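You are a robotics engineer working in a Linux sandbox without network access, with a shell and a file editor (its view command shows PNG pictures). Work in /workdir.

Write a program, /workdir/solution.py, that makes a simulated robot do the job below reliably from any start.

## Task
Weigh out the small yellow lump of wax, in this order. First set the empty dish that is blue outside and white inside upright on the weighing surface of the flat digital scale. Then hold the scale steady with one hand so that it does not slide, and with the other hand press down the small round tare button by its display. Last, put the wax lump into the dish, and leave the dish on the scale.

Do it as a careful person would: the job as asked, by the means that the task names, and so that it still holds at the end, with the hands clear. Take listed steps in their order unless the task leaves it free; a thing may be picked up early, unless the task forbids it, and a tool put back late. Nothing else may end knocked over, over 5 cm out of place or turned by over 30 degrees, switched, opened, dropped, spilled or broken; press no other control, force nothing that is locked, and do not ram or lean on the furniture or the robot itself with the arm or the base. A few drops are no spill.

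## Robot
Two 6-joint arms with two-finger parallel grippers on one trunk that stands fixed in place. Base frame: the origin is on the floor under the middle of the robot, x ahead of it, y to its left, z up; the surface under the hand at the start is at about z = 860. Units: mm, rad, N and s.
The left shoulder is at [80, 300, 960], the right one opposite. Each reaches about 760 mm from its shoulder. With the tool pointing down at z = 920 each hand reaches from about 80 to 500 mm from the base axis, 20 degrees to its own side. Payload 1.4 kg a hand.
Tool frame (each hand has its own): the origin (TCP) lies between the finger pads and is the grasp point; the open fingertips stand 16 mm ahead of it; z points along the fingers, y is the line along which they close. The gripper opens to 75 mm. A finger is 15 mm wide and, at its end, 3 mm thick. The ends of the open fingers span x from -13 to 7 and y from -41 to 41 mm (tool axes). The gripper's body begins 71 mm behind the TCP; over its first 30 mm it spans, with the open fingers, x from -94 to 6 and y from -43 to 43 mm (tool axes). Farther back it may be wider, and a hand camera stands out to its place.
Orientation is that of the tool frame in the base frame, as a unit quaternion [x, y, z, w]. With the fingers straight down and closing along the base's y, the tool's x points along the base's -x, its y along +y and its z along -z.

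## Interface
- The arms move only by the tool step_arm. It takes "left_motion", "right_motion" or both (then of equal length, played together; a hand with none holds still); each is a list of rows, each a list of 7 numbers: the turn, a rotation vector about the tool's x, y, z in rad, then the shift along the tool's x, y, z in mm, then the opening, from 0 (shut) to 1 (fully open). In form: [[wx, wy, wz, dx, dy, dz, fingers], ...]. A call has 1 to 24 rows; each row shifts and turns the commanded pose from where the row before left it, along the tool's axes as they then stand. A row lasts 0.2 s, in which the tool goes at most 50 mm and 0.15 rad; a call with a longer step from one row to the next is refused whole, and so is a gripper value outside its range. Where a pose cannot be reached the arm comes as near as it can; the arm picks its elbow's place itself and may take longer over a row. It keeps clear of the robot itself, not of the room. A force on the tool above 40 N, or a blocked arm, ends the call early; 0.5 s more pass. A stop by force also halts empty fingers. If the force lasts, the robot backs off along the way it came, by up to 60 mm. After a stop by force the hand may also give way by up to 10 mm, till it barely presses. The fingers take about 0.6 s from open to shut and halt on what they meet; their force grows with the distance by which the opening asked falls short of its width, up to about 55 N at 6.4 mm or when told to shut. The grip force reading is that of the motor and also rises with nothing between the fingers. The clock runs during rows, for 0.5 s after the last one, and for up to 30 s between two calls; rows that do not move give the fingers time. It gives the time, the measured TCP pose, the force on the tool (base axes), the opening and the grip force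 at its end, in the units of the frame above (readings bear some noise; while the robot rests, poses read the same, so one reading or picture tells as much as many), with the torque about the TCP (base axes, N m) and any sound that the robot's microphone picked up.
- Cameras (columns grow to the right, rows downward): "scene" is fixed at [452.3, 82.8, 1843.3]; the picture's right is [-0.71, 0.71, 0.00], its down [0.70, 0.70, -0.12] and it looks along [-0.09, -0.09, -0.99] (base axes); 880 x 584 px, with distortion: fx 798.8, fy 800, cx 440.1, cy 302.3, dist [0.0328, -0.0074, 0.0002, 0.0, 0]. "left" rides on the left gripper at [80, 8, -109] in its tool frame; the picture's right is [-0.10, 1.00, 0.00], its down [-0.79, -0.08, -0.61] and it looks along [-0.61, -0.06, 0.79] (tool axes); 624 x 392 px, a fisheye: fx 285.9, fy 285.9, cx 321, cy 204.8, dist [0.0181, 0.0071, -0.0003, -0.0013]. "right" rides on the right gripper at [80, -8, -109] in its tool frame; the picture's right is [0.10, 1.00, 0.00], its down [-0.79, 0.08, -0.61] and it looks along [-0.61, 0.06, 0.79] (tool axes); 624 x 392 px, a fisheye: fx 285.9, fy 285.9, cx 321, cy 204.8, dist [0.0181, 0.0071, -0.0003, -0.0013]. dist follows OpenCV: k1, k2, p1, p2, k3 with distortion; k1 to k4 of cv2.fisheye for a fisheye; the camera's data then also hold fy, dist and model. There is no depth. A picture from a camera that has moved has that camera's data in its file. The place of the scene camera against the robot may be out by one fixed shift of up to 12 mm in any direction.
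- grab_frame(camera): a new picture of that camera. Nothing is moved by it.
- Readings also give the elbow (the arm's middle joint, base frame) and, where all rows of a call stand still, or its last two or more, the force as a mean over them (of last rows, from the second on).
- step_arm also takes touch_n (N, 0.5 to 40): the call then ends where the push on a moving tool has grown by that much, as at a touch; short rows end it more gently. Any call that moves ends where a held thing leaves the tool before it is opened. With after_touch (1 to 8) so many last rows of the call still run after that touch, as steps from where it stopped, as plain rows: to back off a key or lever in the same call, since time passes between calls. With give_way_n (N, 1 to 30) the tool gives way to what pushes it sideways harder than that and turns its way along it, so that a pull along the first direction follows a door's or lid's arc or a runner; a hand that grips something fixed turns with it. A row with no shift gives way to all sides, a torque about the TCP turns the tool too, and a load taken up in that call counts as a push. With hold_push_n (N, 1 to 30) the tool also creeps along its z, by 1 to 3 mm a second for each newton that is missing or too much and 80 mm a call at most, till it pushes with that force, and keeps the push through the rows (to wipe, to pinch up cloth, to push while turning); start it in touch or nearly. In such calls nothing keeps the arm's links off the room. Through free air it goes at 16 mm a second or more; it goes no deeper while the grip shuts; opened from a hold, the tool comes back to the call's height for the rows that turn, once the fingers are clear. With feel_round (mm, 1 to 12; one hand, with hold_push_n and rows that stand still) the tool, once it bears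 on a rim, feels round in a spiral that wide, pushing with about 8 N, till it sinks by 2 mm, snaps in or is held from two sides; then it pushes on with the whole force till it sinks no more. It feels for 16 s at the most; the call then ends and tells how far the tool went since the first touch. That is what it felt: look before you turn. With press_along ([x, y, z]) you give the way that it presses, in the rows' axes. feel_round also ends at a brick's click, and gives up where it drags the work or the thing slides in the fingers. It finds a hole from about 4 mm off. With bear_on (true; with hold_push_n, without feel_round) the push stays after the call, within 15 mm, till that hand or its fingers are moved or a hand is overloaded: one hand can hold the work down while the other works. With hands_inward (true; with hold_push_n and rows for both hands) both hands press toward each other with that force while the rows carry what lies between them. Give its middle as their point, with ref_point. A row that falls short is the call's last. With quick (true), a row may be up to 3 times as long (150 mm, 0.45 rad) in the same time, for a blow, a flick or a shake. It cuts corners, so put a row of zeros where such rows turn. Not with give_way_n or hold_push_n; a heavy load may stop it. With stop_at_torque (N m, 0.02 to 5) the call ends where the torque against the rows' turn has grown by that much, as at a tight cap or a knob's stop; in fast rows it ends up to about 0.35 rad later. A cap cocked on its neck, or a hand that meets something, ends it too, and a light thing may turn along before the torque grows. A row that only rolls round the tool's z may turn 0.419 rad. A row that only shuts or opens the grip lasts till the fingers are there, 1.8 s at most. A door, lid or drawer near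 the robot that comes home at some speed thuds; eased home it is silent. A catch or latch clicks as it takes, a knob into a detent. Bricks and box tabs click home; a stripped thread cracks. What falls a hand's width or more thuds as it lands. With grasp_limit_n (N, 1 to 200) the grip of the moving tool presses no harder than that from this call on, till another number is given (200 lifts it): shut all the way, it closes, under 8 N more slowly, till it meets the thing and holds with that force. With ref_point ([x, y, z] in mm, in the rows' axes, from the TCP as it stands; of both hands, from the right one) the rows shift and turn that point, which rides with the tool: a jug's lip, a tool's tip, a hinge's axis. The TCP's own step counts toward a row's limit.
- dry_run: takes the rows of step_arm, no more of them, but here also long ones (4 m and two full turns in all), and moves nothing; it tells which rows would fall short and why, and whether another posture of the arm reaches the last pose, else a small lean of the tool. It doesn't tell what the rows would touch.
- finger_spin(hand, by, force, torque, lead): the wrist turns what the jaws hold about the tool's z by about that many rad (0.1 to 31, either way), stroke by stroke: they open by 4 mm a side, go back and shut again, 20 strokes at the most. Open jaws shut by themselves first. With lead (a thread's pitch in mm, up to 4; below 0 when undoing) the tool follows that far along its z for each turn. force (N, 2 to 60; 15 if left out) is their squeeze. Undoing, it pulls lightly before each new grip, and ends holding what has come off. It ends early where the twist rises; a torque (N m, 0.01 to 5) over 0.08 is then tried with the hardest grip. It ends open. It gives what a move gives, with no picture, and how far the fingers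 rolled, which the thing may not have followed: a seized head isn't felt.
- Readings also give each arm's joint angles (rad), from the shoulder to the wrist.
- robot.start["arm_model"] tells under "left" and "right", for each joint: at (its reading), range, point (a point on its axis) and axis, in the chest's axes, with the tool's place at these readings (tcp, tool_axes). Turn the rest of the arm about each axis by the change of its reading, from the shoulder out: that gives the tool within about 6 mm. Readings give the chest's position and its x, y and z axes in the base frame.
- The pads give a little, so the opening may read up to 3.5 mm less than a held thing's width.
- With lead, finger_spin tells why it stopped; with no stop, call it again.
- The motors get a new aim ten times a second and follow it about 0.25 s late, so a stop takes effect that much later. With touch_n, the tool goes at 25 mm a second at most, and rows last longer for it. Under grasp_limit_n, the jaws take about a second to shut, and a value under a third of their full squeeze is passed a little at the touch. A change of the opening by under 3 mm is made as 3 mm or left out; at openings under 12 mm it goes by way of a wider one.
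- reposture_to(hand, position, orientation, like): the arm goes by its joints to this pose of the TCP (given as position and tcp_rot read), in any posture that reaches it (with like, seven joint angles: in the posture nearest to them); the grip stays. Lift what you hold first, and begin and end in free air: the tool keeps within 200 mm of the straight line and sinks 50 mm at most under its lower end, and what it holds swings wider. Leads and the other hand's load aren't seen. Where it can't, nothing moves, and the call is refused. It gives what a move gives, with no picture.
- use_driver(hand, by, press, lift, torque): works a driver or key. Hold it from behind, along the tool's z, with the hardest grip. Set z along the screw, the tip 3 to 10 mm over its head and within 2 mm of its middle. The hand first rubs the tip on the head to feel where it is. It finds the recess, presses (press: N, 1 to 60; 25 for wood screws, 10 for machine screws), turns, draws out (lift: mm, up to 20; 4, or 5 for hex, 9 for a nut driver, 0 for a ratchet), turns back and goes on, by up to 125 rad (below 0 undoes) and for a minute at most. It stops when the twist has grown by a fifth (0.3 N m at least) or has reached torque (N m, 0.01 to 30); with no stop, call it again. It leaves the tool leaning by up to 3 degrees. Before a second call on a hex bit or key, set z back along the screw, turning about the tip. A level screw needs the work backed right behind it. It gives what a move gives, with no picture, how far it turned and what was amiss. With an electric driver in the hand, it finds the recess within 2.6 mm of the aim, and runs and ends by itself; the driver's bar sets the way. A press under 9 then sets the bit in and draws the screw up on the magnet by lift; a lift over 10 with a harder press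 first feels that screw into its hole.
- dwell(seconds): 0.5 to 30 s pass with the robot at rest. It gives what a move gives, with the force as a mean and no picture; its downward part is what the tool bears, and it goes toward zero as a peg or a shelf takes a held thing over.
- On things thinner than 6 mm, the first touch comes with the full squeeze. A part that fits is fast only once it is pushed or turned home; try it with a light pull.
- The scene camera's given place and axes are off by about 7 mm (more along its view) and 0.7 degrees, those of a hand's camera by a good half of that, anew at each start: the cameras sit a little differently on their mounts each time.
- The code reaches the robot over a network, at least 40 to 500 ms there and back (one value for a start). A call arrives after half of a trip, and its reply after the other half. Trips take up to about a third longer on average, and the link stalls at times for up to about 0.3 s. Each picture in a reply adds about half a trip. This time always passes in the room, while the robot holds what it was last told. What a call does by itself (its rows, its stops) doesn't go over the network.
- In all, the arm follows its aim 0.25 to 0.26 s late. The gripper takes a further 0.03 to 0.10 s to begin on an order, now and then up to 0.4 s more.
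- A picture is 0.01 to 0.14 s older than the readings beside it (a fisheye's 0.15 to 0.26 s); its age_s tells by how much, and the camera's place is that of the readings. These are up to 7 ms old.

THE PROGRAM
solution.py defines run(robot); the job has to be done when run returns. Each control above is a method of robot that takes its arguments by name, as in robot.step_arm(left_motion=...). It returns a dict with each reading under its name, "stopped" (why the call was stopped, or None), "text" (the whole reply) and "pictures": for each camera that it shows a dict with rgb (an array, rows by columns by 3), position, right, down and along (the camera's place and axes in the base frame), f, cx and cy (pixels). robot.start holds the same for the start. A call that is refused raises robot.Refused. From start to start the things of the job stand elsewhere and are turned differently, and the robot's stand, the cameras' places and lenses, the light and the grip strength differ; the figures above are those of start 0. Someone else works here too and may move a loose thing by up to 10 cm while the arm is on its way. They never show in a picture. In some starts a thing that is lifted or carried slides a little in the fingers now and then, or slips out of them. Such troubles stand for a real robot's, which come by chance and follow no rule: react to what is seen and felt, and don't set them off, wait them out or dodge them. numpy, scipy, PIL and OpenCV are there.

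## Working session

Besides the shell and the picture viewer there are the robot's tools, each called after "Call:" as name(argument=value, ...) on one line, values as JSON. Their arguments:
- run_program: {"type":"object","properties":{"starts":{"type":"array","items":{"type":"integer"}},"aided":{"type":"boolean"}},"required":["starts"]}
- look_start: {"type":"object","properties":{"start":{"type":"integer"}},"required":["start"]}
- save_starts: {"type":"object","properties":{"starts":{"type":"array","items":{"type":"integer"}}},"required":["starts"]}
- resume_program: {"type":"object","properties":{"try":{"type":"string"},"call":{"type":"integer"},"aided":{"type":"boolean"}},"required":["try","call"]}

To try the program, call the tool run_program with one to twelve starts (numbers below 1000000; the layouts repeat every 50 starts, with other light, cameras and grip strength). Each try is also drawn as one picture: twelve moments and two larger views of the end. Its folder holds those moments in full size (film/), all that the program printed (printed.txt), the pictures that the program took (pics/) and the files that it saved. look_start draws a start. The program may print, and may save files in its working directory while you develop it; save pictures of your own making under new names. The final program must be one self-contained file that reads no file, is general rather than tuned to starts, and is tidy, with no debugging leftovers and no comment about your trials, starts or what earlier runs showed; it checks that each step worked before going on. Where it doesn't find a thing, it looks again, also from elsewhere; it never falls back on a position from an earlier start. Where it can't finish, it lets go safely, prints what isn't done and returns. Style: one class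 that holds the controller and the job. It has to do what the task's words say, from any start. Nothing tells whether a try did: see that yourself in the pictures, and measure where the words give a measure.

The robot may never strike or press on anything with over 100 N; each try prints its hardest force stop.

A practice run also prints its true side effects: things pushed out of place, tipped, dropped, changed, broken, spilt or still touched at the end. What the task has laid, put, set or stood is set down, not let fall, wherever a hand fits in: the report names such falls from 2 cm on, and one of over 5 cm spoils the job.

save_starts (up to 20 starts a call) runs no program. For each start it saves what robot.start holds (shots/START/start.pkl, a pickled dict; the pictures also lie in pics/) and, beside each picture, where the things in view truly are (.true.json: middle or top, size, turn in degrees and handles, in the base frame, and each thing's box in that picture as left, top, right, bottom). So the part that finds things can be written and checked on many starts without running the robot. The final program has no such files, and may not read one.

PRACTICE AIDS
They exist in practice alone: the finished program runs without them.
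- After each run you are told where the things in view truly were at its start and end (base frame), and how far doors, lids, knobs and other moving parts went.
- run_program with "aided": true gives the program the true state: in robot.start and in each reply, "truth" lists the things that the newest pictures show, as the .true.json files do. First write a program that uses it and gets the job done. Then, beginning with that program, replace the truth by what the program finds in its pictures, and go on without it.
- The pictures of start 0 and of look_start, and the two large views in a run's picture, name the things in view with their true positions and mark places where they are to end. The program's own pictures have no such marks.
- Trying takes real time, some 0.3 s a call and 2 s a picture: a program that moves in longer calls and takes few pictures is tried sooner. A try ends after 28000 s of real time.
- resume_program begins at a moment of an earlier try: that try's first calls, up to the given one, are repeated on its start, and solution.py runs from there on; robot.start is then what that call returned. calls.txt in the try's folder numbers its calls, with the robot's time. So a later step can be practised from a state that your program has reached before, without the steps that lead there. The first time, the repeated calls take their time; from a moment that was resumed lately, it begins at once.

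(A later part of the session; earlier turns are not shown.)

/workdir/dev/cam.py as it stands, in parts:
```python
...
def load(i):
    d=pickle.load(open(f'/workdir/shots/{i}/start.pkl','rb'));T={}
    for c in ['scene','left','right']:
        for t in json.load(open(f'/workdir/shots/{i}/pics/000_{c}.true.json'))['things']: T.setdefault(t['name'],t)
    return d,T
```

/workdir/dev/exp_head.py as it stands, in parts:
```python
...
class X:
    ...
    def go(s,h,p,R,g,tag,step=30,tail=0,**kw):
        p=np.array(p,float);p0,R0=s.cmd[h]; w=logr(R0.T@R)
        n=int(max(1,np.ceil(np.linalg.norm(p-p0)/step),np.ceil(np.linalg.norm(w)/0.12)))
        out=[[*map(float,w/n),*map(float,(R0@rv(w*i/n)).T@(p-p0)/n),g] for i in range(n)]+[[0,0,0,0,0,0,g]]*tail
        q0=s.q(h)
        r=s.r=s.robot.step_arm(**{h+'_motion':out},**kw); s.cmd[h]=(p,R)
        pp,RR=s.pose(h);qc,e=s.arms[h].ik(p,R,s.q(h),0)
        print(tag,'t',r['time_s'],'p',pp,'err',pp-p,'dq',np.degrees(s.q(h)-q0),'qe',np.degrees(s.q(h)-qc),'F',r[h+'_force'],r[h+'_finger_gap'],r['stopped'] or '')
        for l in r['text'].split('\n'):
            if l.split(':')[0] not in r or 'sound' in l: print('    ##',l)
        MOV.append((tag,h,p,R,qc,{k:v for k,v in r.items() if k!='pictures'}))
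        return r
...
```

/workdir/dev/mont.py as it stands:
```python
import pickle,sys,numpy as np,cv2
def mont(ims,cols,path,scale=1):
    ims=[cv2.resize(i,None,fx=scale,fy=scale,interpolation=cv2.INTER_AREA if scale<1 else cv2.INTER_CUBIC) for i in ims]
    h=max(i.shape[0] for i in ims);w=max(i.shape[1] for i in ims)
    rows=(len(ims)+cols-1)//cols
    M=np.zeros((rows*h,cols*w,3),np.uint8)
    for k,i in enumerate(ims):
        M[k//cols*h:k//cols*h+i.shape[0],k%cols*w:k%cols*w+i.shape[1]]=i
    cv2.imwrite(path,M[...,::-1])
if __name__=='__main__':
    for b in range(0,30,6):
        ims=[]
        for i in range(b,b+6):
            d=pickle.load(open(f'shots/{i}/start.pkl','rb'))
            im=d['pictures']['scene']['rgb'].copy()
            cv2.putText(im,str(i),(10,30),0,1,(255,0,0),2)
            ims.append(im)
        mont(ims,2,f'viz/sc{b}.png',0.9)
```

Call:
run_program(starts=[8,19,20,13], aided=true)

```text
start 8: the program ran to its end; ended at 42 s after 32 calls; force stops 0; side effects: none; picture: runs/005_start8/film.png
truly, at the start (base frame, mm): weighing dish middle [510.0, 272.0, 875.0], turned -105.0 degrees; pigment scale pan top [617.0, 9.0, 878.0], turned -95.0 degrees; pigment scale middle [599.0, 10.0, 869.0], turned -95.0 degrees; pigment scale tare button middle [509.0, -38.0, 879.0], slid to -0.0 (shut 0.0, open 2.0); wax lump middle [671.0, -196.0, 865.0], turned 53.0 degrees; pestle middle [557.0, 829.0, 954.0], turned -34.0 degrees; mortar middle [586.0, 810.0, 905.0], turned -60.0 degrees; recipe card middle [530.0, -680.0, 860.0], its own corners [[488.0, -619.0, 860.0], [497.0, -746.0, 860.0], [572.0, -741.0, 860.0], [563.0, -614.0, 860.0]], 100% lying open; white tissue middle [797.0, -174.0, 861.0],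 its own corners [[768.0, -100.0, 861.0], [727.0, -212.0, 860.0], [825.0, -248.0, 860.0], [866.0, -136.0, 862.0]], 100% lying open; batch stamp middle [680.0, -620.0, 899.0], turned -90.0 degrees; lilac tissue middle [799.0, -153.0, 860.0], its own corners [[777.0, -76.0, 860.0], [726.0, -184.0, 860.0], [821.0, -229.0, 860.0], [872.0, -121.0, 860.0]], 100% lying open; porcelain muller middle [735.0, 660.0, 911.0], turned -90.0 degrees
truly, at the end (base frame, mm): weighing dish middle [510.0, 272.0, 875.0], turned -105.0 degrees; pigment scale pan top [617.0, 9.0, 878.0], turned -95.0 degrees; pigment scale middle [599.0, 10.0, 869.0], turned -95.0 degrees; pigment scale tare button middle [509.0, -38.0, 879.0], slid to -0.0 (shut 0.0, open 2.0); wax lump middle [671.0, -196.0, 865.0], turned 53.0 degrees; white tissue middle [797.0, -174.0, 861.0], its own corners [[768.0, -100.0, 861.0], [727.0, -212.0, 860.0], [825.0, -248.0, 860.0], [866.0, -136.0, 862.0]], 100% lying open; lilac tissue middle [799.0, -153.0, 860.0], its own corners [[777.0, -76.0, 860.0], [726.0, -184.0, 860.0], [821.0, -229.0, 860.0], [872.0, -121.0, 860.0]], 100% lying open; pencil middle [821.0, -92.0, 863.0], turned 157.0 degrees; red pigment jar middle [832.0, -33.0, 917.0], turned -90.0 degrees; ochre pigment jar middle [894.0, -78.0, 918.0], turned -90.0 degrees; dried dye root middle [906.0, -83.0, 951.0], turned -115.0 degrees; birch painting panel middle [830.0, -420.0, 869.0], turned -94.0 degrees; dried dye root middle [912.0, -88.0, 952.0], turned -119.0 degrees; red-stained jar lid middle [797.0, 63.0, 865.0], turned 90.0 degrees; violet pigment jar middle [870.0, 42.0, 917.0], turned -90.0 degrees; magenta pigment jar middle [935.0, -16.0, 917.0], turned -90.0 degrees
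truly, parts that move: pigment scale tare button slides from 0 (shut) to 2 (open) mm: -0 at the start, -0 to -0 on the way, -0 at the end
0.9   0.3   0.52  0.53] F [-3.4, 4.6, -2.0] 75.1 
d0 t 11.5 p [427.3 279.  969.8] err [-3.4   2.07 -1.09] dq [ 54.32 -11.23  17.07 -19.94   4.7  -79.13] qe [-0.07 -0.56  0.79 -0.13  0.34  0.6 ] F [-0.3, 0.8, 0.7] 75.1 
d1 t 12.7 p [448.5 275.7 938.5] err [ 0.3  -0.15  3.56] dq [-0.34  5.61  1.6  -7.79 -0.23 -0.69] qe [ 0.05 -0.39 -0.24  0.19  0.32  0.33] F [-0.5, 0.0, 2.7] 29.6 
d2 t 13.8 p [431.4 277.6 965.2] err [ 0.7   0.67 -5.69] dq [ 0.34 -4.3  -2.18  7.51  0.    0.11] qe [-0.06  0.76  0.22 -0.42  0.11  0.03] F [-0.7, 0.1, -3.3] 29.6 
p0 t 16.4 p [582.8  28.5 949.6] err [1.31 1.52 6.6 ] dq [ 20.68  50.48 -68.01  13.98  -0.69  -2.81] qe [ 0.03 -0.66 -0.06 -0.11  0.79  0.44] F [-11.6, 7.8, -2.7] 7.0 
h0 t 19.6 p [529.3  84.2 951.7] err [-0.68 -0.06 -6.3 ] dq [ -9.11  -4.98   2.52   7.85 -12.09  64.92] qe [ 0.21  0.75 -0.05  0.24  0.52 -0.2 ] F [9.8, -4.2, 2.2] 0.0 
h1 t 20.7 p [542.5  73.9 925.2] err [-1.52  3.88  2.2 ] dq [ 0.4   3.5  -0.11 -4.24  0.06  0.69] qe [-0.25 -0.81  0.8   0.23  0.23 -0.3 ] F [-11.4, 5.2, -3.6] 0.0 
h2 t 21.9 p [545.7  72.7 973. ] err [1.68 2.68 5.  ] dq [  0.     8.02 -26.13  17.19   0.     0.  ] qe [-0.25 -1.14  1.15 -0.7   0.23 -0.3 ] F [-5.5, 2.1, -0.3] 0.0 
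park t 26.1 p [300.1 516.5 964.2] err [ 0.1 -3.5 -0.8] dq [-66.12 -48.13  76.09 -14.9    8.14  17.59] qe [ 0.19 -0.48  0.72 -0.32 -0.29  0.36] F [-4.9, -5.2, -3.8] 0.0 
b0 t 30.1 p [496.5 -54.  962.2] err [ 0.73 -1.3   4.2 ] dq [ 70.99  35.18 -50.19   5.39  -7.79 -17.76] qe [-0.16 -0.7   0.34 -0.24  0.07  0.39] F [2.5, 0.6, 0.9] 0.0 
b1 t 31.3 p [506.8 -40.8 925.1] err [-1.73 -3.5   2.1 ] dq [ 0.74  4.98 -0.52 -3.67  0.11  0.29] qe [-0.27 -0.69  0.64  0.36 -0.11 -0.12] F [-10.3, -7.0, -2.9] 0.0 
b2 t 32.4 p [511.1 -38.8 971. ] err [ 2.57 -1.5   3.  ] dq [  0.    10.03 -29.74  18.56   0.    -0.11] qe [-0.27 -1.53  2.51 -1.75 -0.11 -0.24] F [-3.7, -1.7, 1.6] 75.1 
w0 t 34.8 p [ 638.9 -202.   953.3] err [-2.53 -0.97  3.3 ] dq [-19.71 -14.84  39.25 -44.98   7.1   19.19] qe [-0.12 -1.04  1.08 -0.13 -0.66 -0.49] F [-0.5, 0.1, 1.1] 75.1 
w1 t 35.9 p [ 655.4 -198.   903.1] err [-5.74 -0.32 -1.9 ] dq [ 0.11  6.42 -0.52 -5.33  0.06  0.23] qe [-0.01 -1.17  2.09 -0.44 -0.6  -0.26] F [-10.9, -3.0, -1.2] 45.1 
PUSH [660.1, -197.7, 871.1] [0.8, 0.3, 4.0] 39.7 None []
after [660.1, -197.7, 871.1] [2.3, 0.0, 3.7]
w3 t 42.4 p [ 657.9 -198.   887.3] err [ -3.24  -0.32 -57.7 ] dq [ 0.    0.06 -4.7   5.9   0.    0.  ] qe [ -0.01  -0.54  13.45 -12.02  -0.6   -0.26] F [6.9, 0.8, -1.5] 45.1

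start 19: the program ran to its end; ended at 42 s after 32 calls; force stops 0; side effects: none; picture: runs/005_start19/film.png
truly, at the start (base frame, mm): weighing dish middle [417.0, 44.0, 875.0], turned 32.0 degrees; pigment scale pan top [459.0, -164.0, 878.0], turned -87.0 degrees; pigment scale middle [441.0, -165.0, 869.0], turned -87.0 degrees; pigment scale tare button middle [358.0, -224.0, 879.0], slid to -0.0 (shut 0.0, open 2.0); wax lump middle [583.0, -185.0, 865.0], turned -53.0 degrees; white tissue middle [697.0, -274.0, 861.0], its own corners [[668.0, -200.0, 861.0], [627.0, -312.0, 860.0], [725.0, -348.0, 860.0], [766.0, -236.0, 862.0]], 100% lying open; lilac tissue middle [699.0, -253.0, 860.0], its own corners [[677.0, -176.0, 860.0], [626.0, -284.0, 860.0], [721.0, -329.0, 860.0], [772.0, -221.0, 860.0]], 100% lying open; granite grinding slab middle [715.0, 385.0, 870.0], turned -87.0 degrees; pigment spoon middle [700.0, 225.0, 867.0], turned 5.0 degrees; pencil middle [721.0, -192.0, 863.0], turned 157.0 degrees; porcelain muller middle [635.0, 560.0, 911.0], turned -90.0 degrees; red pigment jar middle [732.0, -133.0, 917.0], turned -90.0 degrees; red-stained jar lid middle [697.0, -37.0, 865.0], turned 90.0 degrees; birch painting panel middle [730.0, -520.0, 869.0], turned -94.0 degrees; navy jar lid middle [734.0, 81.0, 865.0], turned -90.0 degrees; ochre pigment jar middle [794.0, -178.0, 918.0], turned -90.0 degrees
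truly, at the end (base frame, mm): weighing dish middle [417.0, 44.0, 875.0], turned 32.0 degrees; pigment scale pan top [459.0, -164.0, 878.0], turned -87.0 degrees; pigment scale middle [441.0, -165.0, 869.0], turned -87.0 degrees; pigment scale tare button middle [358.0, -224.0, 879.0], slid to -0.0 (shut 0.0, open 2.0); wax lump middle [583.0, -185.0, 865.0], turned -53.0 degrees; lilac tissue middle [699.0, -253.0, 860.0], its own corners [[677.0, -176.0, 860.0], [626.0, -284.0, 860.0], [721.0, -329.0, 860.0], [772.0, -221.0, 860.0]], 100% lying open; white tissue middle [697.0, -274.0, 861.0], its own corners [[668.0, -200.0, 861.0], [627.0, -312.0, 860.0], [725.0, -348.0, 860.0], [766.0, -236.0, 862.0]], 100% lying open; pencil middle [721.0, -192.0, 863.0], turned 157.0 degrees; red pigment jar middle [732.0, -133.0, 917.0], turned -90.0 degrees; red-stained jar lid middle [697.0, -37.0, 865.0], turned 90.0 degrees; ochre pigment jar middle [794.0, -178.0, 918.0], turned -90.0 degrees; violet pigment jar middle [770.0, -58.0, 917.0], turned -90.0 degrees; dried dye root middle [806.0, -183.0, 951.0], turned -115.0 degrees; dried dye root middle [812.0, -188.0, 952.0], turned -119.0 degrees; magenta pigment jar middle [835.0, -116.0, 917.0], turned -90.0 degrees; violet-stained jar lid middle [771.0, 18.0, 865.0], turned 90.0 degrees
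truly, parts that move: pigment scale tare button slides from 0 (shut) to 2 (open) mm: -0 at the start, -0 to -0 on the way, -0 at the end
  0.36  0.4   0.48] F [-0.3, 0.8, -1.1] 75.0 
d0 t 12.6 p [350.8  94.4 970.2] err [-1.63  4.1  -0.69] dq [ 86.46 -13.69  19.08 -19.6    4.41 -79.58] qe [-0.17 -0.61  0.68  0.08  0.5   0.28] F [-2.8, 3.4, -2.0] 75.0 
d1 t 13.7 p [368.   78.8 941.1] err [ 1.32 -1.28  6.16] dq [-0.29  5.67  1.43 -7.91 -0.52 -0.63] qe [ 0.04 -0.42 -0.75  0.54  0.21  0.1 ] F [-0.7, -0.3, 3.0] 30.4 
d2 t 14.8 p [352.3  93.5 966.1] err [-0.13  3.2  -4.79] dq [ 0.11 -4.76 -1.49  7.68  0.    0.11] qe [-0.34  0.32  0.62 -0.16 -0.   -0.23] F [-0.6, 0.6, -5.1] 30.4 
p0 t 17.0 p [ 435.3 -132.5  948.3] err [2.4  1.23 5.3 ] dq [ 10.2   50.19 -65.55  13.69  -1.2   -2.92] qe [-0.14 -0.43 -0.17 -0.1   0.39  0.16] F [-8.2, 12.7, -4.1] 6.8 
h0 t 20.1 p [370.8 -93.8 951.1] err [-1.36  0.35 -6.9 ] dq [ -3.32  -1.09  -4.7   12.83 -10.37  64.63] qe [ 0.17  0.71  0.12  0.17  0.18 -0.44] F [8.0, -8.9, 3.0] 0.0 
h1 t 21.2 p [ 377.9 -109.1  926.8] err [-0.3   4.12  3.8 ] dq [ 0.4   3.15  0.11 -4.3   0.06  0.8 ] qe [-0.27 -1.14  1.12  0.1  -0.06 -0.44] F [-5.9, 7.6, -1.9] 0.0 
h2 t 22.4 p [ 379.  -111.3  969. ] err [0.8  1.92 1.  ] dq [  0.11   8.65 -26.18  16.96   0.     0.  ] qe [-0.16 -2.64  5.12 -2.67 -0.06 -0.46] F [-2.9, 5.4, -0.7] 0.0 
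park t 27.4 p [301.7 519.7 967. ] err [ 1.7 -0.3  2. ] dq [-93.62 -49.05  77.18 -19.71   7.22  16.96] qe [ 0.23 -0.5   0.11 -0.37  0.01 -0.52] F [-2.2, -2.5, -0.9] 0.0 
b0 t 30.2 p [ 337.1 -238.4  957.7] err [-4.36 -2.72 -0.3 ] dq [ 53.51 -15.7   18.39  -9.63  -7.39 -19.19] qe [-0.32 -0.79  0.73  0.33  0.03  0.19] F [-2.4, -0.4, -3.3] 0.0 
b1 t 31.3 p [ 359.2 -226.1  926.8] err [ 1.2  -1.67  3.8 ] dq [ 1.38  5.61  2.01 -8.48  0.29  0.86] qe [-0.44 -0.46 -0.23  0.28 -0.16 -0.38] F [-2.4, -1.6, 1.0] 0.0 
b2 t 32.4 p [ 356.5 -225.8  963.3] err [-1.5  -1.37 -4.7 ] dq [ 0.23 -0.57 -8.14  9.85 -0.11  0.  ] qe [-0.21  0.43  0.52 -0.21 -0.27 -0.38] F [-0.1, 0.3, -2.7] 74.8 
w0 t 34.4 p [ 555.4 -189.6  953.4] err [1.7  1.84 3.4 ] dq [ -0.63  42.57 -54.89   5.73   6.82  20.05] qe [-0.04  0.05 -0.74  0.06 -0.5  -0.18] F [-10.1, -2.2, -3.9] 74.8 
w1 t 36.0 p [ 573.9 -185.8  911.9] err [0.67 1.35 6.9 ] dq [ 0.    4.98  0.69 -5.73  0.    0.  ] qe [-0.04 -0.49 -0.68  0.49 -0.5  -0.19] F [-3.5, 0.0, 0.7] 44.7 
PUSH [575.4, -185.7, 880.8] [4.4, 1.1, 5.3] 39.7 None []
after [575.4, -185.7, 880.8] [4.0, 1.4, 4.7]
w3 t 42.3 p [ 573.7 -185.4  911.4] err [  0.47   1.75 -33.6 ] dq [ 0.   -0.29 -6.42  6.99  0.    0.06] qe [-0.04 -1.96 11.36 -9.79 -0.39 -0.13] F [-2.6, -0.1, -1.3] 44.7

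start 20: the program ran to its end; ended at 42 s after 32 calls; force stops 0; side effects: none; picture: runs/005_start20/film.png
truly, at the start (base frame, mm): weighing dish middle [722.0, 70.0, 875.0], turned -65.0 degrees; pigment scale pan top [607.0, -110.0, 878.0], turned -92.0 degrees; pigment scale middle [589.0, -109.0, 869.0], turned -92.0 degrees; pigment scale tare button middle [501.0, -161.0, 879.0], slid to -0.0 (shut 0.0, open 2.0); wax lump middle [505.0, -377.0, 865.0], turned 42.0 degrees; white tissue middle [797.0, -274.0, 861.0], its own corners [[768.0, -200.0, 861.0], [727.0, -312.0, 860.0], [825.0, -348.0, 860.0], [866.0, -236.0, 862.0]], 100% lying open; lilac tissue middle [799.0, -253.0, 860.0], its own corners [[777.0, -176.0, 860.0], [726.0, -284.0, 860.0], [821.0, -329.0, 860.0], [872.0, -221.0, 860.0]], 100% lying open; porcelain muller middle [735.0, 560.0, 911.0], turned -90.0 degrees; granite grinding slab middle [815.0, 385.0, 870.0], turned -87.0 degrees; pigment spoon middle [800.0, 225.0, 867.0], turned 5.0 degrees; pencil middle [821.0, -192.0, 863.0], turned 157.0 degrees; mortar middle [586.0, 710.0, 905.0], turned -60.0 degrees
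truly, at the end (base frame, mm): weighing dish middle [722.0, 70.0, 875.0], turned -65.0 degrees; pigment scale pan top [607.0, -110.0, 878.0], turned -92.0 degrees; pigment scale middle [589.0, -109.0, 869.0], turned -92.0 degrees; pigment scale tare button middle [501.0, -161.0, 879.0], slid to -0.0 (shut 0.0, open 2.0); wax lump middle [505.0, -377.0, 865.0], turned 42.0 degrees; white tissue middle [797.0, -274.0, 861.0], its own corners [[768.0, -200.0, 861.0], [727.0, -312.0, 860.0], [825.0, -348.0, 860.0], [866.0, -236.0, 862.0]], 100% lying open; lilac tissue middle [799.0, -253.0, 860.0], its own corners [[777.0, -176.0, 860.0], [726.0, -284.0, 860.0], [821.0, -329.0, 860.0], [872.0, -221.0, 860.0]], 100% lying open; birch painting panel middle [830.0, -520.0, 869.0], turned -94.0 degrees; pencil middle [821.0, -192.0, 863.0], turned 157.0 degrees; batch stamp middle [680.0, -720.0, 899.0], turned -90.0 degrees; recipe card middle [530.0, -780.0, 860.0], its own corners [[488.0, -719.0, 860.0], [497.0, -846.0, 860.0], [572.0, -841.0, 860.0], [563.0, -714.0, 860.0]], 100% lying open; red pigment jar middle [832.0, -133.0, 917.0], turned -90.0 degrees; ochre pigment jar middle [894.0, -178.0, 918.0], turned -90.0 degrees
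truly, parts that move: pigment scale tare button slides from 0 (shut) to 2 (open) mm: -0 at the start, -0 to -0 on the way, -0 at the end
0.29 -0.01] F [-2.1, 3.3, -2.6] 75.1 
d0 t 12.1 p [624.2 106.7 958.1] err [-0.96  3.05  3.36] dq [ 66.29  27.27 -20.63 -39.53   3.9  -84.  ] qe [-0.19 -0.98  1.21 -0.89  0.18  0.36] F [-7.3, 3.7, -1.6] 75.1 
d1 t 13.6 p [649.5  96.  928.9] err [-1.91  1.47  2.93] dq [-0.06  8.54 -8.02 -0.06  0.   -0.29] qe [ 0.04 -0.74  0.79 -0.24  0.37  0.28] F [-5.9, 2.9, -0.8] 29.9 
d2 t 14.7 p [627.9 104.5 950.1] err [ 2.74  0.85 -4.64] dq [ 0.17 -6.7   6.42  0.57  0.    0.06] qe [-0.07  0.85 -0.41 -0.37  0.17  0.13] F [5.2, -1.3, -1.4] 29.9 
p0 t 16.7 p [575.9 -84.9 949.2] err [0.93 0.75 6.2 ] dq [ 17.19  16.39 -30.88  17.82  -0.52  -0.17] qe [-0.04 -0.47 -0.1  -0.01  0.26  0.11] F [-11.6, 10.3, -2.4] 7.5 
h0 t 20.0 p [520.1 -35.7 950.5] err [ 0.1  -0.49 -7.5 ] dq [ -7.91  -7.39   4.47   8.59 -16.9   67.21] qe [ 0.2   1.09 -0.73  0.46  0.52 -0.25] F [12.0, -7.2, 2.4] 0.0 
h1 t 21.1 p [530.2 -48.2 925.4] err [-0.76  3.74  2.4 ] dq [ 0.52  3.72 -0.57 -3.9   0.11  0.57] qe [-0.16 -0.69  0.59  0.37  0.13 -0.41] F [-12.0, 7.2, -2.5] 0.0 
h2 t 22.1 p [533.1 -51.1 974. ] err [2.14 0.84 6.  ] dq [  0.     5.39 -20.91  14.21   0.     0.  ] qe [-0.16 -1.03  0.99 -0.99  0.13 -0.41] F [1.5, -0.6, 0.4] 0.0 
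park t 26.9 p [300.5 517.7 965.9] err [ 0.5 -2.3  0.9] dq [-76.32 -47.78  70.7    1.66  12.89  16.39] qe [ 0.24 -0.52  0.57 -0.35 -0.11  0.29] F [-1.5, -3.0, -1.1] 0.0 
b0 t 30.3 p [ 482.7 -175.7  959.6] err [-2.56 -2.56  1.6 ] dq [ 58.1   19.31 -24.18  -2.64  -6.76 -17.59] qe [-0.18 -1.16  1.49 -0.75  0.26  0.43] F [-11.1, -3.3, -4.3] 0.0 
b1 t 31.5 p [ 497.8 -163.7  926. ] err [-3.33 -2.73  3.  ] dq [ 0.92  5.1  -0.4  -4.3  -0.11  0.17] qe [-0.2  -0.82  0.58  0.34 -0.16 -0.3 ] F [-8.1, -3.4, -1.8] 0.0 
b2 t 32.5 p [ 500.6 -162.7  972.5] err [-0.53 -1.73  4.5 ] dq [  0.     0.46 -11.29  10.03   0.    -0.06] qe [-0.2  -0.95  0.47 -0.24 -0.16 -0.36] F [-7.4, -2.7, -3.1] 74.8 
w0 t 34.6 p [ 475.1 -370.4  951.6] err [-0.34  1.48  1.6 ] dq [-26.3   -0.46   4.87   4.58   6.82  19.77] qe [ 0.14 -0.69  0.75 -0.58 -0.27 -0.12] F [-10.5, 1.9, -3.4] 74.8 
w1 t 35.8 p [ 495.1 -374.3  910.5] err [-0.05  0.99  5.5 ] dq [-0.11  5.16  0.92 -6.3   0.   -0.06] qe [ 0.02 -0.91  0.26 -0.1  -0.27 -0.17] F [2.4, -0.8, 1.3] 44.7 
PUSH [495.7, -374.5, 877.1] [1.8, -0.2, 4.8] 39.4 None []
after [495.7, -374.5, 877.1] [0.6, -0.2, 4.7]
w3 t 42.1 p [ 492.7 -374.5  901.7] err [ -2.45   0.79 -43.3 ] dq [-0.11 -0.23 -5.33  6.7   0.    0.  ] qe [-0.09 -0.55 10.8  -9.8  -0.27 -0.18] F [-8.6, 2.2, -3.8] 44.7

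start 13: the program ran to its end; ended at 54 s after 32 calls; force stops 0; side effects: none; picture: runs/005_start13/film.png
truly, at the start (base frame, mm): weighing dish middle [537.0, 252.0, 875.0], turned 177.0 degrees; pigment scale pan top [560.0, -10.0, 878.0], turned -56.0 degrees; pigment scale middle [545.0, -20.0, 869.0], turned -56.0 degrees; pigment scale tare button middle [504.0, -114.0, 879.0], slid to -0.0 (shut 0.0, open 2.0); wax lump middle [584.0, -190.0, 865.0], turned 49.0 degrees; recipe card middle [530.0, -680.0, 860.0], its own corners [[488.0, -619.0, 860.0], [497.0, -746.0, 860.0], [572.0, -741.0, 860.0], [563.0, -614.0, 860.0]], 100% lying open; white tissue middle [797.0, -174.0, 861.0], its own corners [[768.0, -100.0, 861.0], [727.0, -212.0, 860.0], [825.0, -248.0, 860.0], [866.0, -136.0, 862.0]], 100% lying open; pigment spoon middle [800.0, 325.0, 867.0], turned 5.0 degrees; batch stamp middle [680.0, -620.0, 899.0], turned -90.0 degrees; lilac tissue middle [799.0, -153.0, 860.0], its own corners [[777.0, -76.0, 860.0], [726.0, -184.0, 860.0], [821.0, -229.0, 860.0], [872.0, -121.0, 860.0]], 100% lying open; birch painting panel middle [830.0, -420.0, 869.0], turned -94.0 degrees
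truly, at the end (base frame, mm): weighing dish middle [537.0, 252.0, 875.0], turned 177.0 degrees; pigment scale pan top [560.0, -10.0, 878.0], turned -56.0 degrees; pigment scale middle [545.0, -20.0, 869.0], turned -56.0 degrees; pigment scale tare button middle [504.0, -114.0, 879.0], slid to -0.0 (shut 0.0, open 2.0); wax lump middle [584.0, -190.0, 865.0], turned 49.0 degrees; white tissue middle [797.0, -174.0, 861.0], its own corners [[768.0, -100.0, 861.0], [727.0, -212.0, 860.0], [825.0, -248.0, 860.0], [866.0, -136.0, 862.0]], 100% lying open; lilac tissue middle [799.0, -153.0, 860.0], its own corners [[777.0, -76.0, 860.0], [726.0, -184.0, 860.0], [821.0, -229.0, 860.0], [872.0, -121.0, 860.0]], 100% lying open; pencil middle [821.0, -92.0, 863.0], turned 157.0 degrees; red pigment jar middle [832.0, -33.0, 917.0], turned -90.0 degrees; ochre pigment jar middle [894.0, -78.0, 918.0], turned -90.0 degrees; birch painting panel middle [830.0, -420.0, 869.0], turned -94.0 degrees; red-stained jar lid middle [797.0, 63.0, 865.0], turned 90.0 degrees; dried dye root middle [912.0, -88.0, 952.0], turned -119.0 degrees; violet pigment jar middle [870.0, 42.0, 917.0], turned -90.0 degrees; pestle middle [557.0, 829.0, 954.0], turned -34.0 degrees; magenta pigment jar middle [935.0, -16.0, 917.0], turned -90.0 degrees
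truly, parts that move: pigment scale tare button slides from 0 (shut) to 2 (open) mm: -0 at the start, -0 to -0 on the way, -0 at the end
.12 0.58 0.28 0.04 0.39 0.05] F [0.7, -0.6, -0.5] 75.0 
d0 t 13.9 p [454.9 262.8 969.6] err [-3.05  2.84 -1.29] dq [ 55.46  -4.3    9.74 -19.37   3.72 -80.62] qe [-0.17 -0.32  0.5   0.27  0.3   0.14] F [-6.1, 3.1, -3.4] 75.0 
d1 t 16.4 p [475.4 258.9 939.8] err [0.01 0.7  4.86] dq [-0.17  5.21  1.15 -7.1  -0.11 -0.17] qe [ 0.04 -0.4  -0.55  0.66  0.35  0.31] F [-1.0, 0.1, 2.1] 30.0 
d2 t 18.3 p [458.3 262.1 964.9] err [ 0.35  2.14 -5.99] dq [ 0.17 -4.13 -1.38  6.47  0.    0.  ] qe [-0.17  0.77  0.26 -0.36  0.19 -0.03] F [0.9, -0.2, -2.0] 30.0 
p0 t 21.3 p [527.1  14.  946.5] err [1.17 2.86 3.5 ] dq [ 23.61  33.4  -42.69   8.02  -1.03  -1.72] qe [-0.26 -0.55  0.24 -0.17  0.18  0.37] F [1.7, 1.0, 0.7] 7.8 
h0 t 25.5 p [453.2   9.1 951.1] err [-0.49  0.23 -6.9 ] dq [ -0.86   4.41 -14.5   18.51  -9.45  64.29] qe [ 0.15  0.47  0.77 -0.5   0.23 -0.31] F [9.1, -6.3, 2.5] 0.0 
h1 t 27.4 p [464.2  -3.7 924.5] err [-0.3   4.25  1.5 ] dq [ 0.4   3.5  -0.11 -4.24  0.06  0.74] qe [-0.3  -0.93  1.25 -0.35  0.01 -0.38] F [-5.5, 4.9, -2.2] 0.0 
h2 t 29.3 p [465.4  -5.7 970.8] err [0.9  2.25 2.8 ] dq [  0.06   5.73 -21.31  14.9   -0.06   0.06] qe [-0.25 -2.16  3.56 -2.1  -0.05 -0.32] F [-9.6, 7.3, -3.8] 0.0 
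park t 34.0 p [300.4 519.3 965.6] err [ 0.4 -0.7  0.6] dq [-78.78 -44.29  69.1  -17.88   6.3   17.3 ] qe [ 0.08 -0.6   0.56 -0.54 -0.16 -0.1 ] F [-2.3, -3.5, -1.2] 0.0 
b0 t 38.0 p [ 490.5 -128.2  961.1] err [ 0.73 -0.94  3.1 ] dq [ 63.37  24.01 -32.72   0.11  -6.82 -17.53] qe [-0.14 -1.13  1.32 -1.27  0.29  0.5 ] F [-4.6, -0.5, -0.4] 0.0 
b1 t 39.9 p [ 501.9 -116.1  925.3] err [-2.56 -2.41  2.3 ] dq [ 0.92  4.81  0.23 -4.01  0.    0.23] qe [-0.12 -1.1   1.44 -0.29 -0.   -0.12] F [-6.4, -2.4, -1.4] 0.0 
b2 t 41.9 p [ 504.8 -114.3  971.1] err [ 0.34 -0.61  3.1 ] dq [  0.11   1.6  -13.01  10.54   0.     0.  ] qe [-0.   -1.17  1.58 -1.23 -0.   -0.12] F [-9.1, -4.3, -3.8] 74.5 
w0 t 43.9 p [ 553.1 -193.6  956.1] err [-1.54  2.56  6.1 ] dq [-9.91  0.8   2.98 -8.31  6.82 19.31] qe [ 0.32 -0.53 -0.21  0.59 -0.12 -0.32] F [0.6, 0.4, -0.2] 74.5 
w1 t 45.8 p [ 573.5 -191.   911.6] err [-0.71  1.05  6.6 ] dq [-0.23  5.16  1.09 -6.65  0.29  0.11] qe [ 0.09 -0.91  0.28  0.08  0.17 -0.2 ] F [-4.0, -2.0, 0.1] 44.5 
PUSH [575.2, -190.6, 886.3] [6.9, 0.9, 5.3] 50.3 None []
after [575.2, -190.6, 886.3] [6.8, 1.2, 5.3]
w3 t 54.3 p [ 573.6 -191.3  919.6] err [ -0.61   0.75 -25.4 ] dq [-0.11 -0.57 -6.53  7.1   0.   -0.06] qe [ 0.09 -2.7  10.93 -8.9   0.17 -0.2 ] F [-9.9, -3.2, -3.8] 44.5
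```

```bash
cd /workdir; python3 - <<'E'
import sys;sys.path.insert(0,'dev')
from cam import *;from kin import *;from mont import mont
ims=[]
for t in ['d1','p0','h0','h1','b1','w2']:
  for s in [8,19,20,13]:
    L={t:(r,list(g['pictures'].values())[0]) for t,r,g in pickle.load(open(f'runs/005_start{s}/log.pkl','rb'))[0]}
    im=L[t][1]['rgb'][:340,60:564].copy();cv2.putText(im,f'{s} {t}',(10,30),0,1,(255,0,0),2);ims.append(im)
mont(ims,4,'viz/a.png',0.9)
E
```

```text
(no output)
```

View /workdir/viz/a.png

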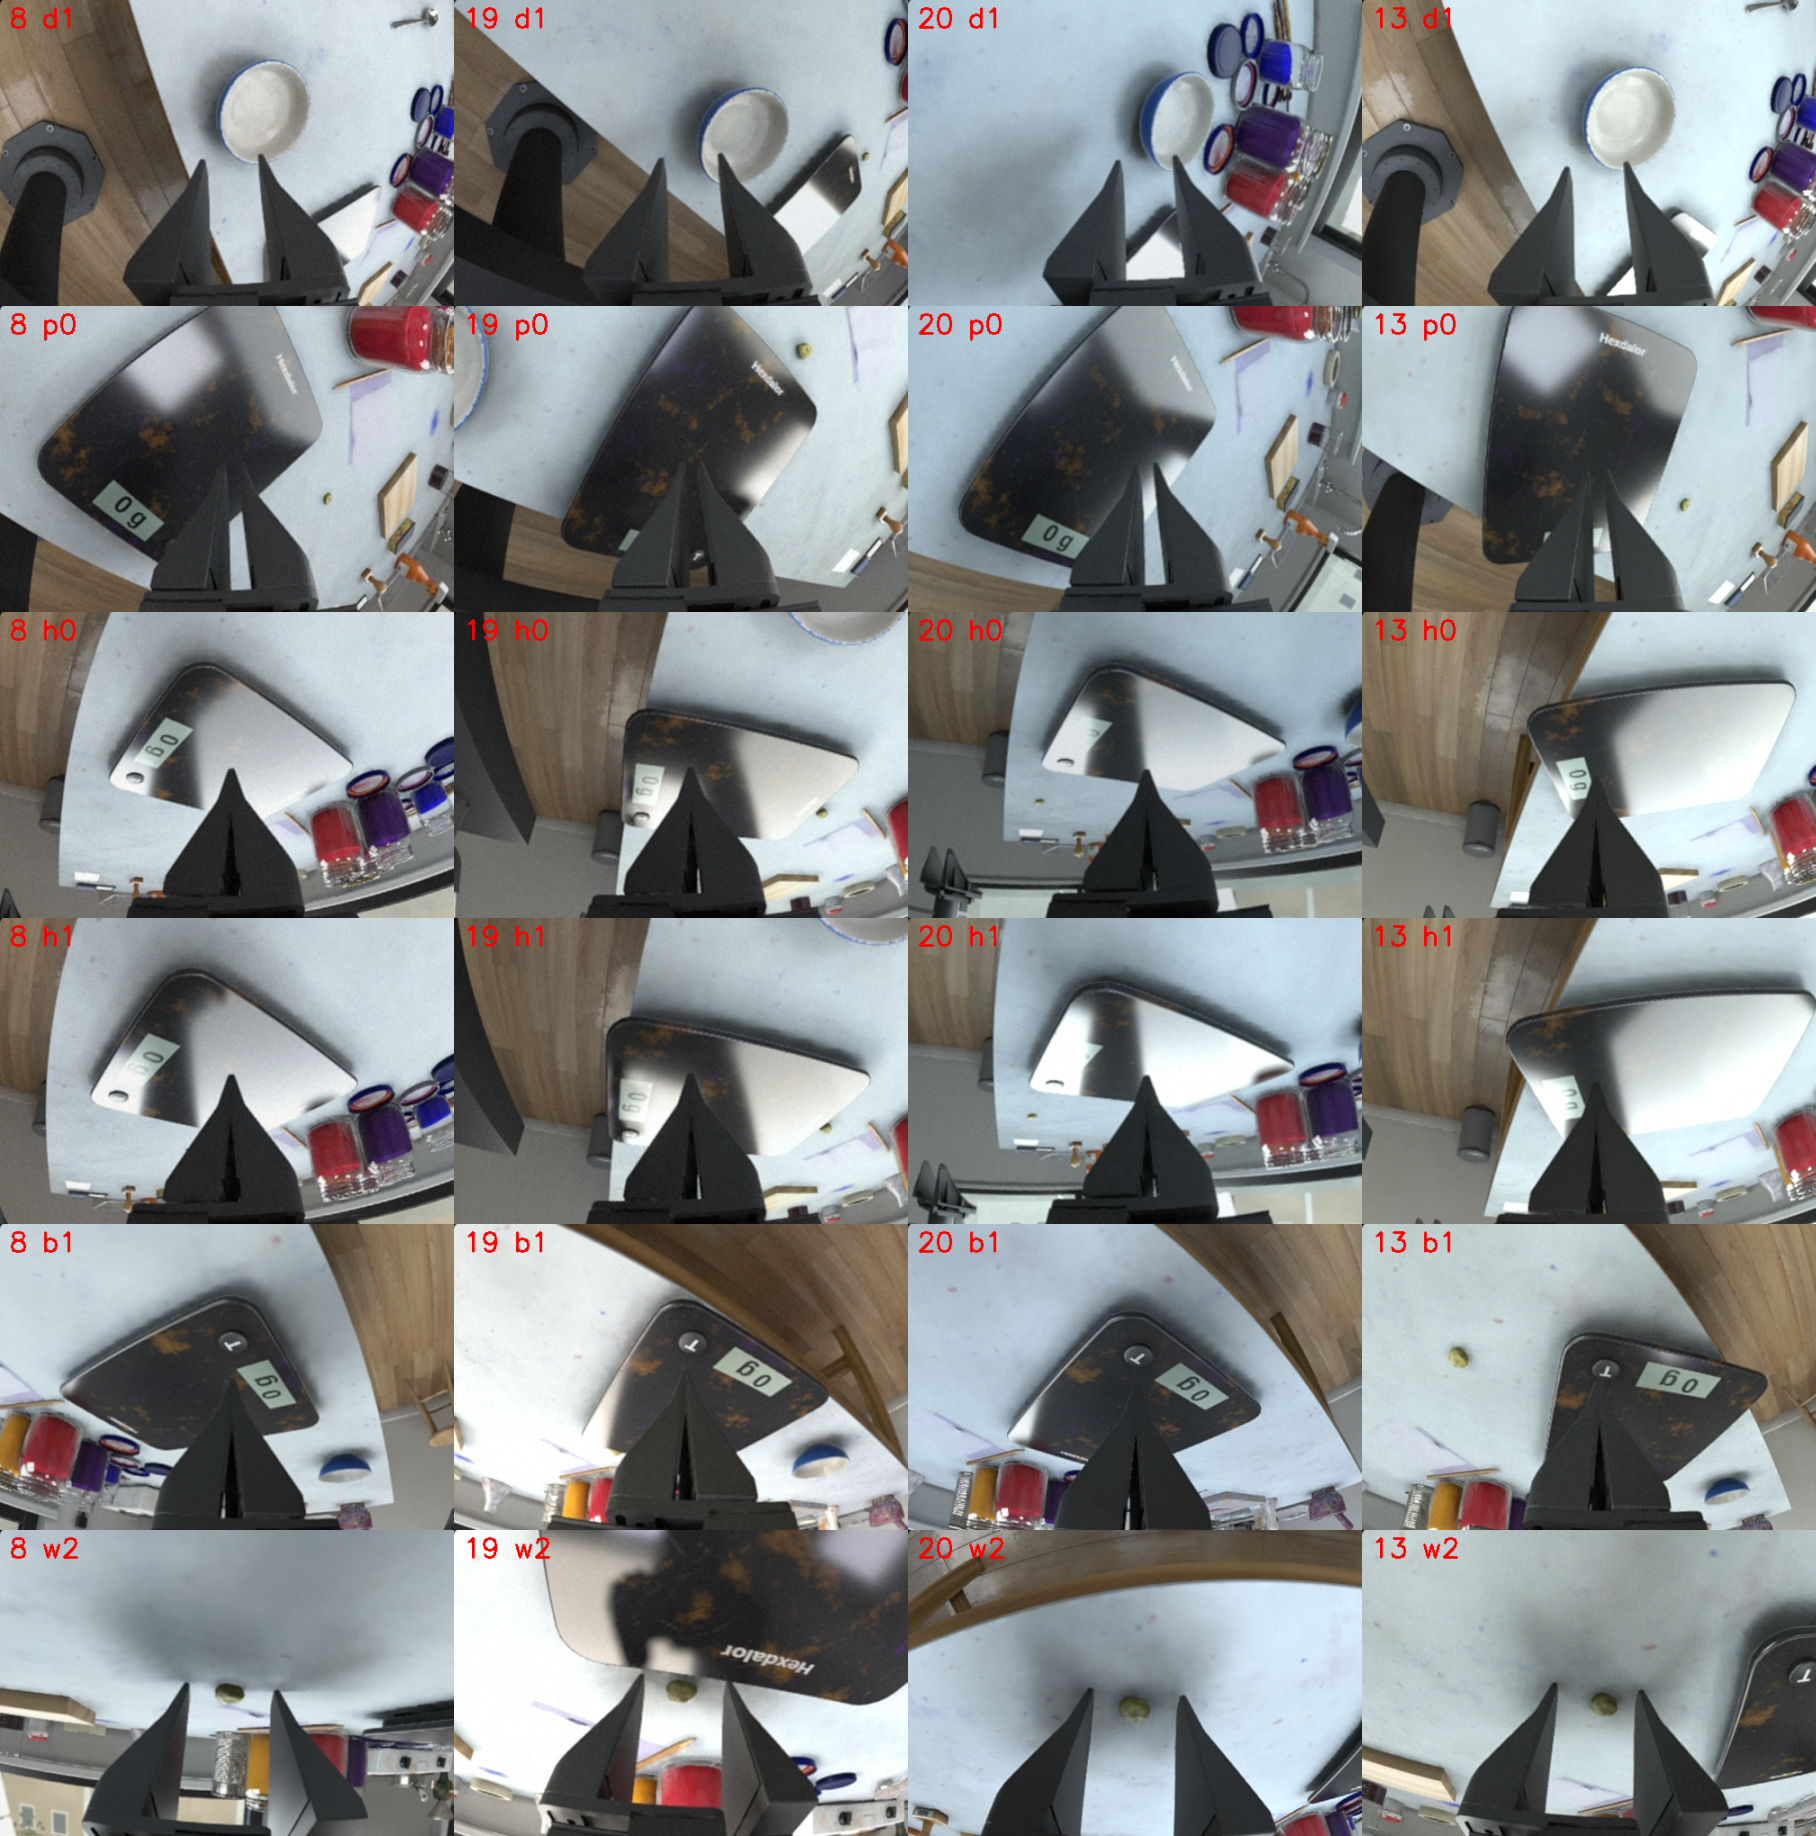

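```bash
cd /workdir; cat > dev/v0.py <<'E'
from types import SimpleNamespace
import cv2
import numpy as np
from scipy import ndimage
from scipy.spatial.transform import Rotation

UP = np.array([0.0, 0.0, 1.0])
TABLE_Z = 860.0

# The scale, in its own frame: origin in the middle of the glass, y away from the display.
SCALE_HALF = np.array([85.0, 110.0])
SCALE_HEIGHT = 18.0
SCALE_CORNER = 20.0
GLASS = 5.0
DISPLAY = np.array([0.0, -86.0, 0.0])
DISPLAY_HALF = np.array([30.0, 12.0])
BUTTON = np.array([55.0, -86.0, 3.0])
BUTTON_RADIUS = 9.0
PAN = np.array([0.0, 18.0, 0.0])
DISH_RADIUS = 41.3
DISH_HEIGHT = 30.0


def turn(vector):
    return Rotation.from_rotvec(vector).as_matrix()


def turn_of(matrix):
    return Rotation.from_matrix(matrix).as_rotvec()


def unit(vector):
    return vector / np.linalg.norm(vector, axis=-1, keepdims=True)


def make_view(picture):
    axes = Rotation.from_matrix(np.array([picture[k] for k in ("right", "down", "along")], float).T)
    rgb = np.ascontiguousarray(picture["rgb"], np.uint8)
    log = np.log(rgb.astype(np.float32) + 20)
    r, g, b = cv2.split(log)
    tones = cv2.merge([(r + g + b) / 3, g - (r + b) / 2, r - b])
    view = SimpleNamespace(
        rgb=rgb, tones=tones, at=np.array(picture["position"], float), axes=axes.as_matrix(),
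        focal=np.array([picture["f"], picture.get("fy", picture["f"])]),
        middle=np.array([picture["cx"], picture["cy"]]),
        dist=np.array(picture["dist"], float), fisheye=picture["model"] == "fisheye")
    view.free = np.ones(rgb.shape[:2], np.uint8)
    return view


def project(view, points):
    x, y, z = np.moveaxis((points - view.at) @ view.axes, -1, 0)
    d = view.dist
    if view.fisheye:
        r = np.hypot(x, y) + 1e-9
        t = np.minimum(np.arctan2(r, z), 1.6)
        k = t * np.polyval([d[3], d[2], d[1], d[0], 1], t * t) / r
        flat = np.stack([x * k, y * k], -1)
    else:
        x, y = x / np.maximum(z, 1), y / np.maximum(z, 1)
        r2 = np.minimum(x * x + y * y, 1.5)
        k = np.polyval([d[4], d[1], d[0], 1], r2) + 2 * (d[2] * y + d[3] * x)
        flat = np.stack([x * k + d[3] * r2, y * k + d[2] * r2], -1)
    return flat * view.focal + view.middle


def rays(view, pixels):
    matrix = np.array([[view.focal[0], 0, view.middle[0]], [0, view.focal[1], view.middle[1]], [0, 0, 1]])
    undistort = cv2.fisheye.undistortPoints if view.fisheye else cv2.undistortPoints
    flat = undistort(np.asarray(pixels, float).reshape(-1, 1, 2), matrix, view.dist).reshape(-1, 2)
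    return unit(np.c_[flat, np.ones(len(flat))]) @ view.axes.T


def sample(image, pixels, how=cv2.INTER_LINEAR):
    pixels = np.asarray(pixels, np.float32)
    grid = pixels[None] if pixels.ndim == 2 else pixels
    values = cv2.remap(image, grid, None, how, borderMode=cv2.BORDER_REPLICATE)
    return values[0] if pixels.ndim == 2 else values


def seen(view, pixels):
    inside = ((pixels > 3) & (pixels < np.array(view.free.shape[::-1]) - 4)).all(-1)
    return inside & (sample(view.free, pixels, cv2.INTER_NEAREST) > 0)


def outline(middle, half, corner, spacing):
    """Points and outward normals round a rectangle with rounded corners."""
    points, normals = [], []
    inner = np.asarray(half, float) - corner
    for quarter, sign in enumerate(([1, 1], [-1, 1], [-1, -1], [1, -1])):
        out = np.array([np.cos(quarter * np.pi / 2), np.sin(quarter * np.pi / 2)])
        along = np.array([-out[1], out[0]])
        length = 2 * abs(along @ inner)
        for s in steps(length, spacing):
            points.append(out * (abs(out @ inner) + corner) + along * length * (s - 0.5))
            normals.append(out)
        for s in steps(corner * np.pi / 2, spacing):
            normals.append(out * np.cos(s * np.pi / 2) + along * np.sin(s * np.pi / 2))
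            points.append(inner * sign + corner * normals[-1])
    zeros = np.zeros(len(points))
    return np.c_[points, zeros] + middle, np.c_[normals, zeros]


def steps(length, spacing):
    count = int(round(length / spacing))
    return (np.arange(count) + 0.5) / max(count, 1)


def scale_edges(eye):
    """The scale's edges as seen from eye (its own frame)."""
    parts = []
    points, normals = outline(np.zeros(3), SCALE_HALF, SCALE_CORNER, 6)
    near = np.sum((eye - points) * normals, 1) > 0
    points[near, 2] -= GLASS
    parts.append((points, normals, np.where(near, 1, 0), 0))
    points, normals = outline(DISPLAY, DISPLAY_HALF, 0, 3)
    parts.append((points, normals, np.full(len(points), -1), 1))
    points, normals = outline(BUTTON, [BUTTON_RADIUS] * 2, BUTTON_RADIUS, 3)
    parts.append((points, normals, np.zeros(len(points)), 2))
    return SimpleNamespace(
        points=np.vstack([p[0] for p in parts]), normals=np.vstack([p[1] for p in parts]),
        sign=np.concatenate([p[2] for p in parts]), part=np.concatenate([np.full(len(p[0]), p[3]) for p in parts]))
E
cat > dev/t1.py <<'E'
import sys;sys.path.insert(0,'dev')
from v0 import *
import pickle,glob
from mont import mont
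np.set_printoptions(precision=1,suppress=True,linewidth=200)
def pose_of(v,guess,x):
    R0,t0=guess
    T=turn([x[3],x[4],0]);return T@turn([0,0,x[5]])@R0, v.at+T@(t0+x[:3]-v.at)
def pix(v,guess,x,P):
    R,t=pose_of(v,guess,x);return project(v,P@R.T+t)
def fit(v,guess,x,sig,ranges):
    R,t=guess;E=scale_edges((v.at-t)@R);tones=cv2.GaussianBlur(v.tones,(0,0),.8)
    for rng in ranges:
        uv=pix(v,guess,x,E.points);tg=unit(pix(v,guess,x,E.points+np.cross(UP,E.normals)*.1)-uv);n=tg[:,::-1]*[1,-1]
        n*=np.sign(np.sum((pix(v,guess,x,E.points+E.normals*.1)-uv)*n,1))[:,None]
        s=np.arange(-rng,rng+.01,.5);line=uv[:,None]+s[None,:,None]*n[:,None]
        g=sample(tones,line+.75*n[:,None])-sample(tones,line-.75*n[:,None])
        m=np.linalg.norm(g*[1,1.5,1],axis=-1)*(E.sign[:,None]*g[...,0]>=0)
        k=np.argmax(m*np.exp(-.5*(s/rng)**2),1);off=s[k];st=m[np.arange(len(k)),k]
        w=np.clip((st-.03)/.08,0,1)*seen(v,uv)*(abs(off)<rng)
        Jm=np.stack([np.sum((pix(v,guess,x+d,E.points)-uv)*n,1)/.01 for d in np.diag(sig*.01)],1)
        dx=np.zeros(6)
        for it in range(6):
            ww=w/(1+((off-Jm@dx)/max(.7,rng/4))**2)**2/4
            dx=np.linalg.solve(Jm.T@(Jm*ww[:,None])+np.eye(6),Jm.T@(ww*off)-x/sig)
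        x=x+dx*sig
    return x,E,uv,w*(abs(off)<1.5),off
if __name__=='__main__':
  ims=[]
  for s in [8,19,20,13]:
    for tag,r,g in pickle.load(open(f'runs/005_start{s}/log.pkl','rb'))[0]:
        if tag=='park': T={t['name']:t for t in g['truth']}
        if tag not in('p0','h0','h1','b0','b1'): continue
        v=make_view(list(g['pictures'].values())[0]);sc=T['pigment scale']
        cv2.fillPoly(v.free,[np.array([[305,155],[335,155],[420,300],[480,392],[160,392],[220,300]])],0)
        guess=(turn([0,0,np.radians(sc['yaw'])]),np.array(sc['centre'])+9*UP)
        sig=np.array([10,10,10,.06,.06,.06])
        x,E,uv,w,off=fit(v,guess,np.zeros(6),sig,[25,25,16,10,6,4,3,3])
        R,t=pose_of(v,guess,x);h='left' if tag[0]!='b' else 'right'
        tcp=np.array(r[h+'_position']);true=guess[0]@((tcp-t)@R)+guess[1]
        print(s,tag,'rot',np.degrees(turn_of(guess[0]@R.T)),'tcp err',true-tcp,'inl',[round(float(w[E.part==p].mean()),2) for p in range(3)],[round(float(np.median(off[E.part==p])),1) for p in range(3)])
        im=v.rgb.copy()
        for p,ww in zip(uv,w): cv2.circle(im,tuple(np.round(p).astype(int)),1,(0,255,0) if ww>.5 else (255,0,0),-1)
        if tag!='b0': ims.append(im[:300,60:564])
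  mont(ims,4,'viz/a.png',.9)
E
python3 dev/t1.py
```

```text
8 p0 rot [ 1.4 -1.4 -2.5] tcp err [ 5.  -3.9  5.2] inl [0.68, 0.5, 0.0] [0.0, 0.8, -1.2]
8 h0 rot [ 1.  -0.4 -3.8] tcp err [ 6.6 -0.9 -4.7] inl [0.42, 0.86, 0.68] [0.0, 0.5, 0.2]
8 h1 rot [ 2.3 -3.  -2.1] tcp err [2.6 2.7 2.2] inl [0.71, 0.68, 0.35] [0.0, 0.5, 0.5]
8 b0 rot [ 0.7 -1.5  0.3] tcp err [-1.  -0.2  0.4] inl [0.76, 0.86, 0.14] [0.0, 1.0, -2.0]
8 b1 rot [ 0.2 -1.2  0.4] tcp err [-1.9 -0.4  0.3] inl [0.71, 0.48, 0.16] [0.0, 1.0, -0.8]
19 p0 rot [ 1.  -2.1  6.2] tcp err [ 6.5 27.2 14.7] inl [0.43, 0.02, 0.0] [0.0, -0.5, 0.8]
19 h0 rot [ 4.3 -0.1  3.9] tcp err [ -3.1   1.  -13.9] inl [0.38, 0.15, 0.0] [0.0, -1.2, 1.5]
19 h1 rot [-1.2  5.3  2. ] tcp err [ 6.6  9.7 -4.5] inl [0.33, 0.22, 0.15] [0.0, 0.5, 0.5]
19 b0 rot [ 1.1  2.2 -1.9] tcp err [ 0.3 -3.6 -3.4] inl [0.5, 0.86, 0.16] [0.0, 0.8, -1.0]
19 b1 rot [ 0.3  2.  -2.8] tcp err [ 0.3  1.6 -1.1] inl [0.56, 0.86, 0.52] [0.0, 0.8, -0.2]
20 p0 rot [-0.6  1.4  1.9] tcp err [ 2.1 10.8 -1.9] inl [0.59, 0.41, 0.0] [0.0, 1.0, 0.5]
20 h0 rot [1.1 1.1 1.7] tcp err [  6.8 -13.3  -7.5] inl [0.45, 0.44, 0.15] [0.0, 0.0, -0.2]
20 h1 rot [1.7 0.3 2.4] tcp err [-5.8 -7.9 -3.3] inl [0.44, 0.27, 0.38] [0.0, 0.0, -2.8]
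20 b0 rot [ 1.3  2.8 -3. ] tcp err [-3.2 -0.4 -0. ] inl [0.58, 0.68, 0.24] [-0.5, 0.8, -1.2]
20 b1 rot [ 2.9  1.9 -1.8] tcp err [-2.1 -1.8 -7.4] inl [0.57, 0.71, 0.13] [0.0, 0.8, -1.0]
13 p0 rot [ 0.7 -1.5 -1.8] tcp err [ 5.9 -0.9 -1.2] inl [0.64, 0.0, 0.0] [0.0, 0.5, 1.5]
13 h0 rot [ 0.9 -1.3 -2.7] tcp err [ 1.2  1.2 -3.9] inl [0.59, 0.3, 0.0] [0.0, 0.5, 0.0]
13 h1 rot [ 1.2 -1.4 -2.2] tcp err [ 2.   2.5 -4.2] inl [0.59, 0.14, 0.0] [0.0, 0.0, 0.5]
13 b0 rot [-1.4  4.  -1. ] tcp err [ -5.2 -11.2  -4.9] inl [0.59, 0.79, 0.75] [0.0, 0.8, 0.0]
13 b1 rot [-1.5  4.4 -0.9] tcp err [ -3.5 -12.9  -4.6] inl [0.57, 0.54, 0.25] [0.0, 0.8, -0.2]
```

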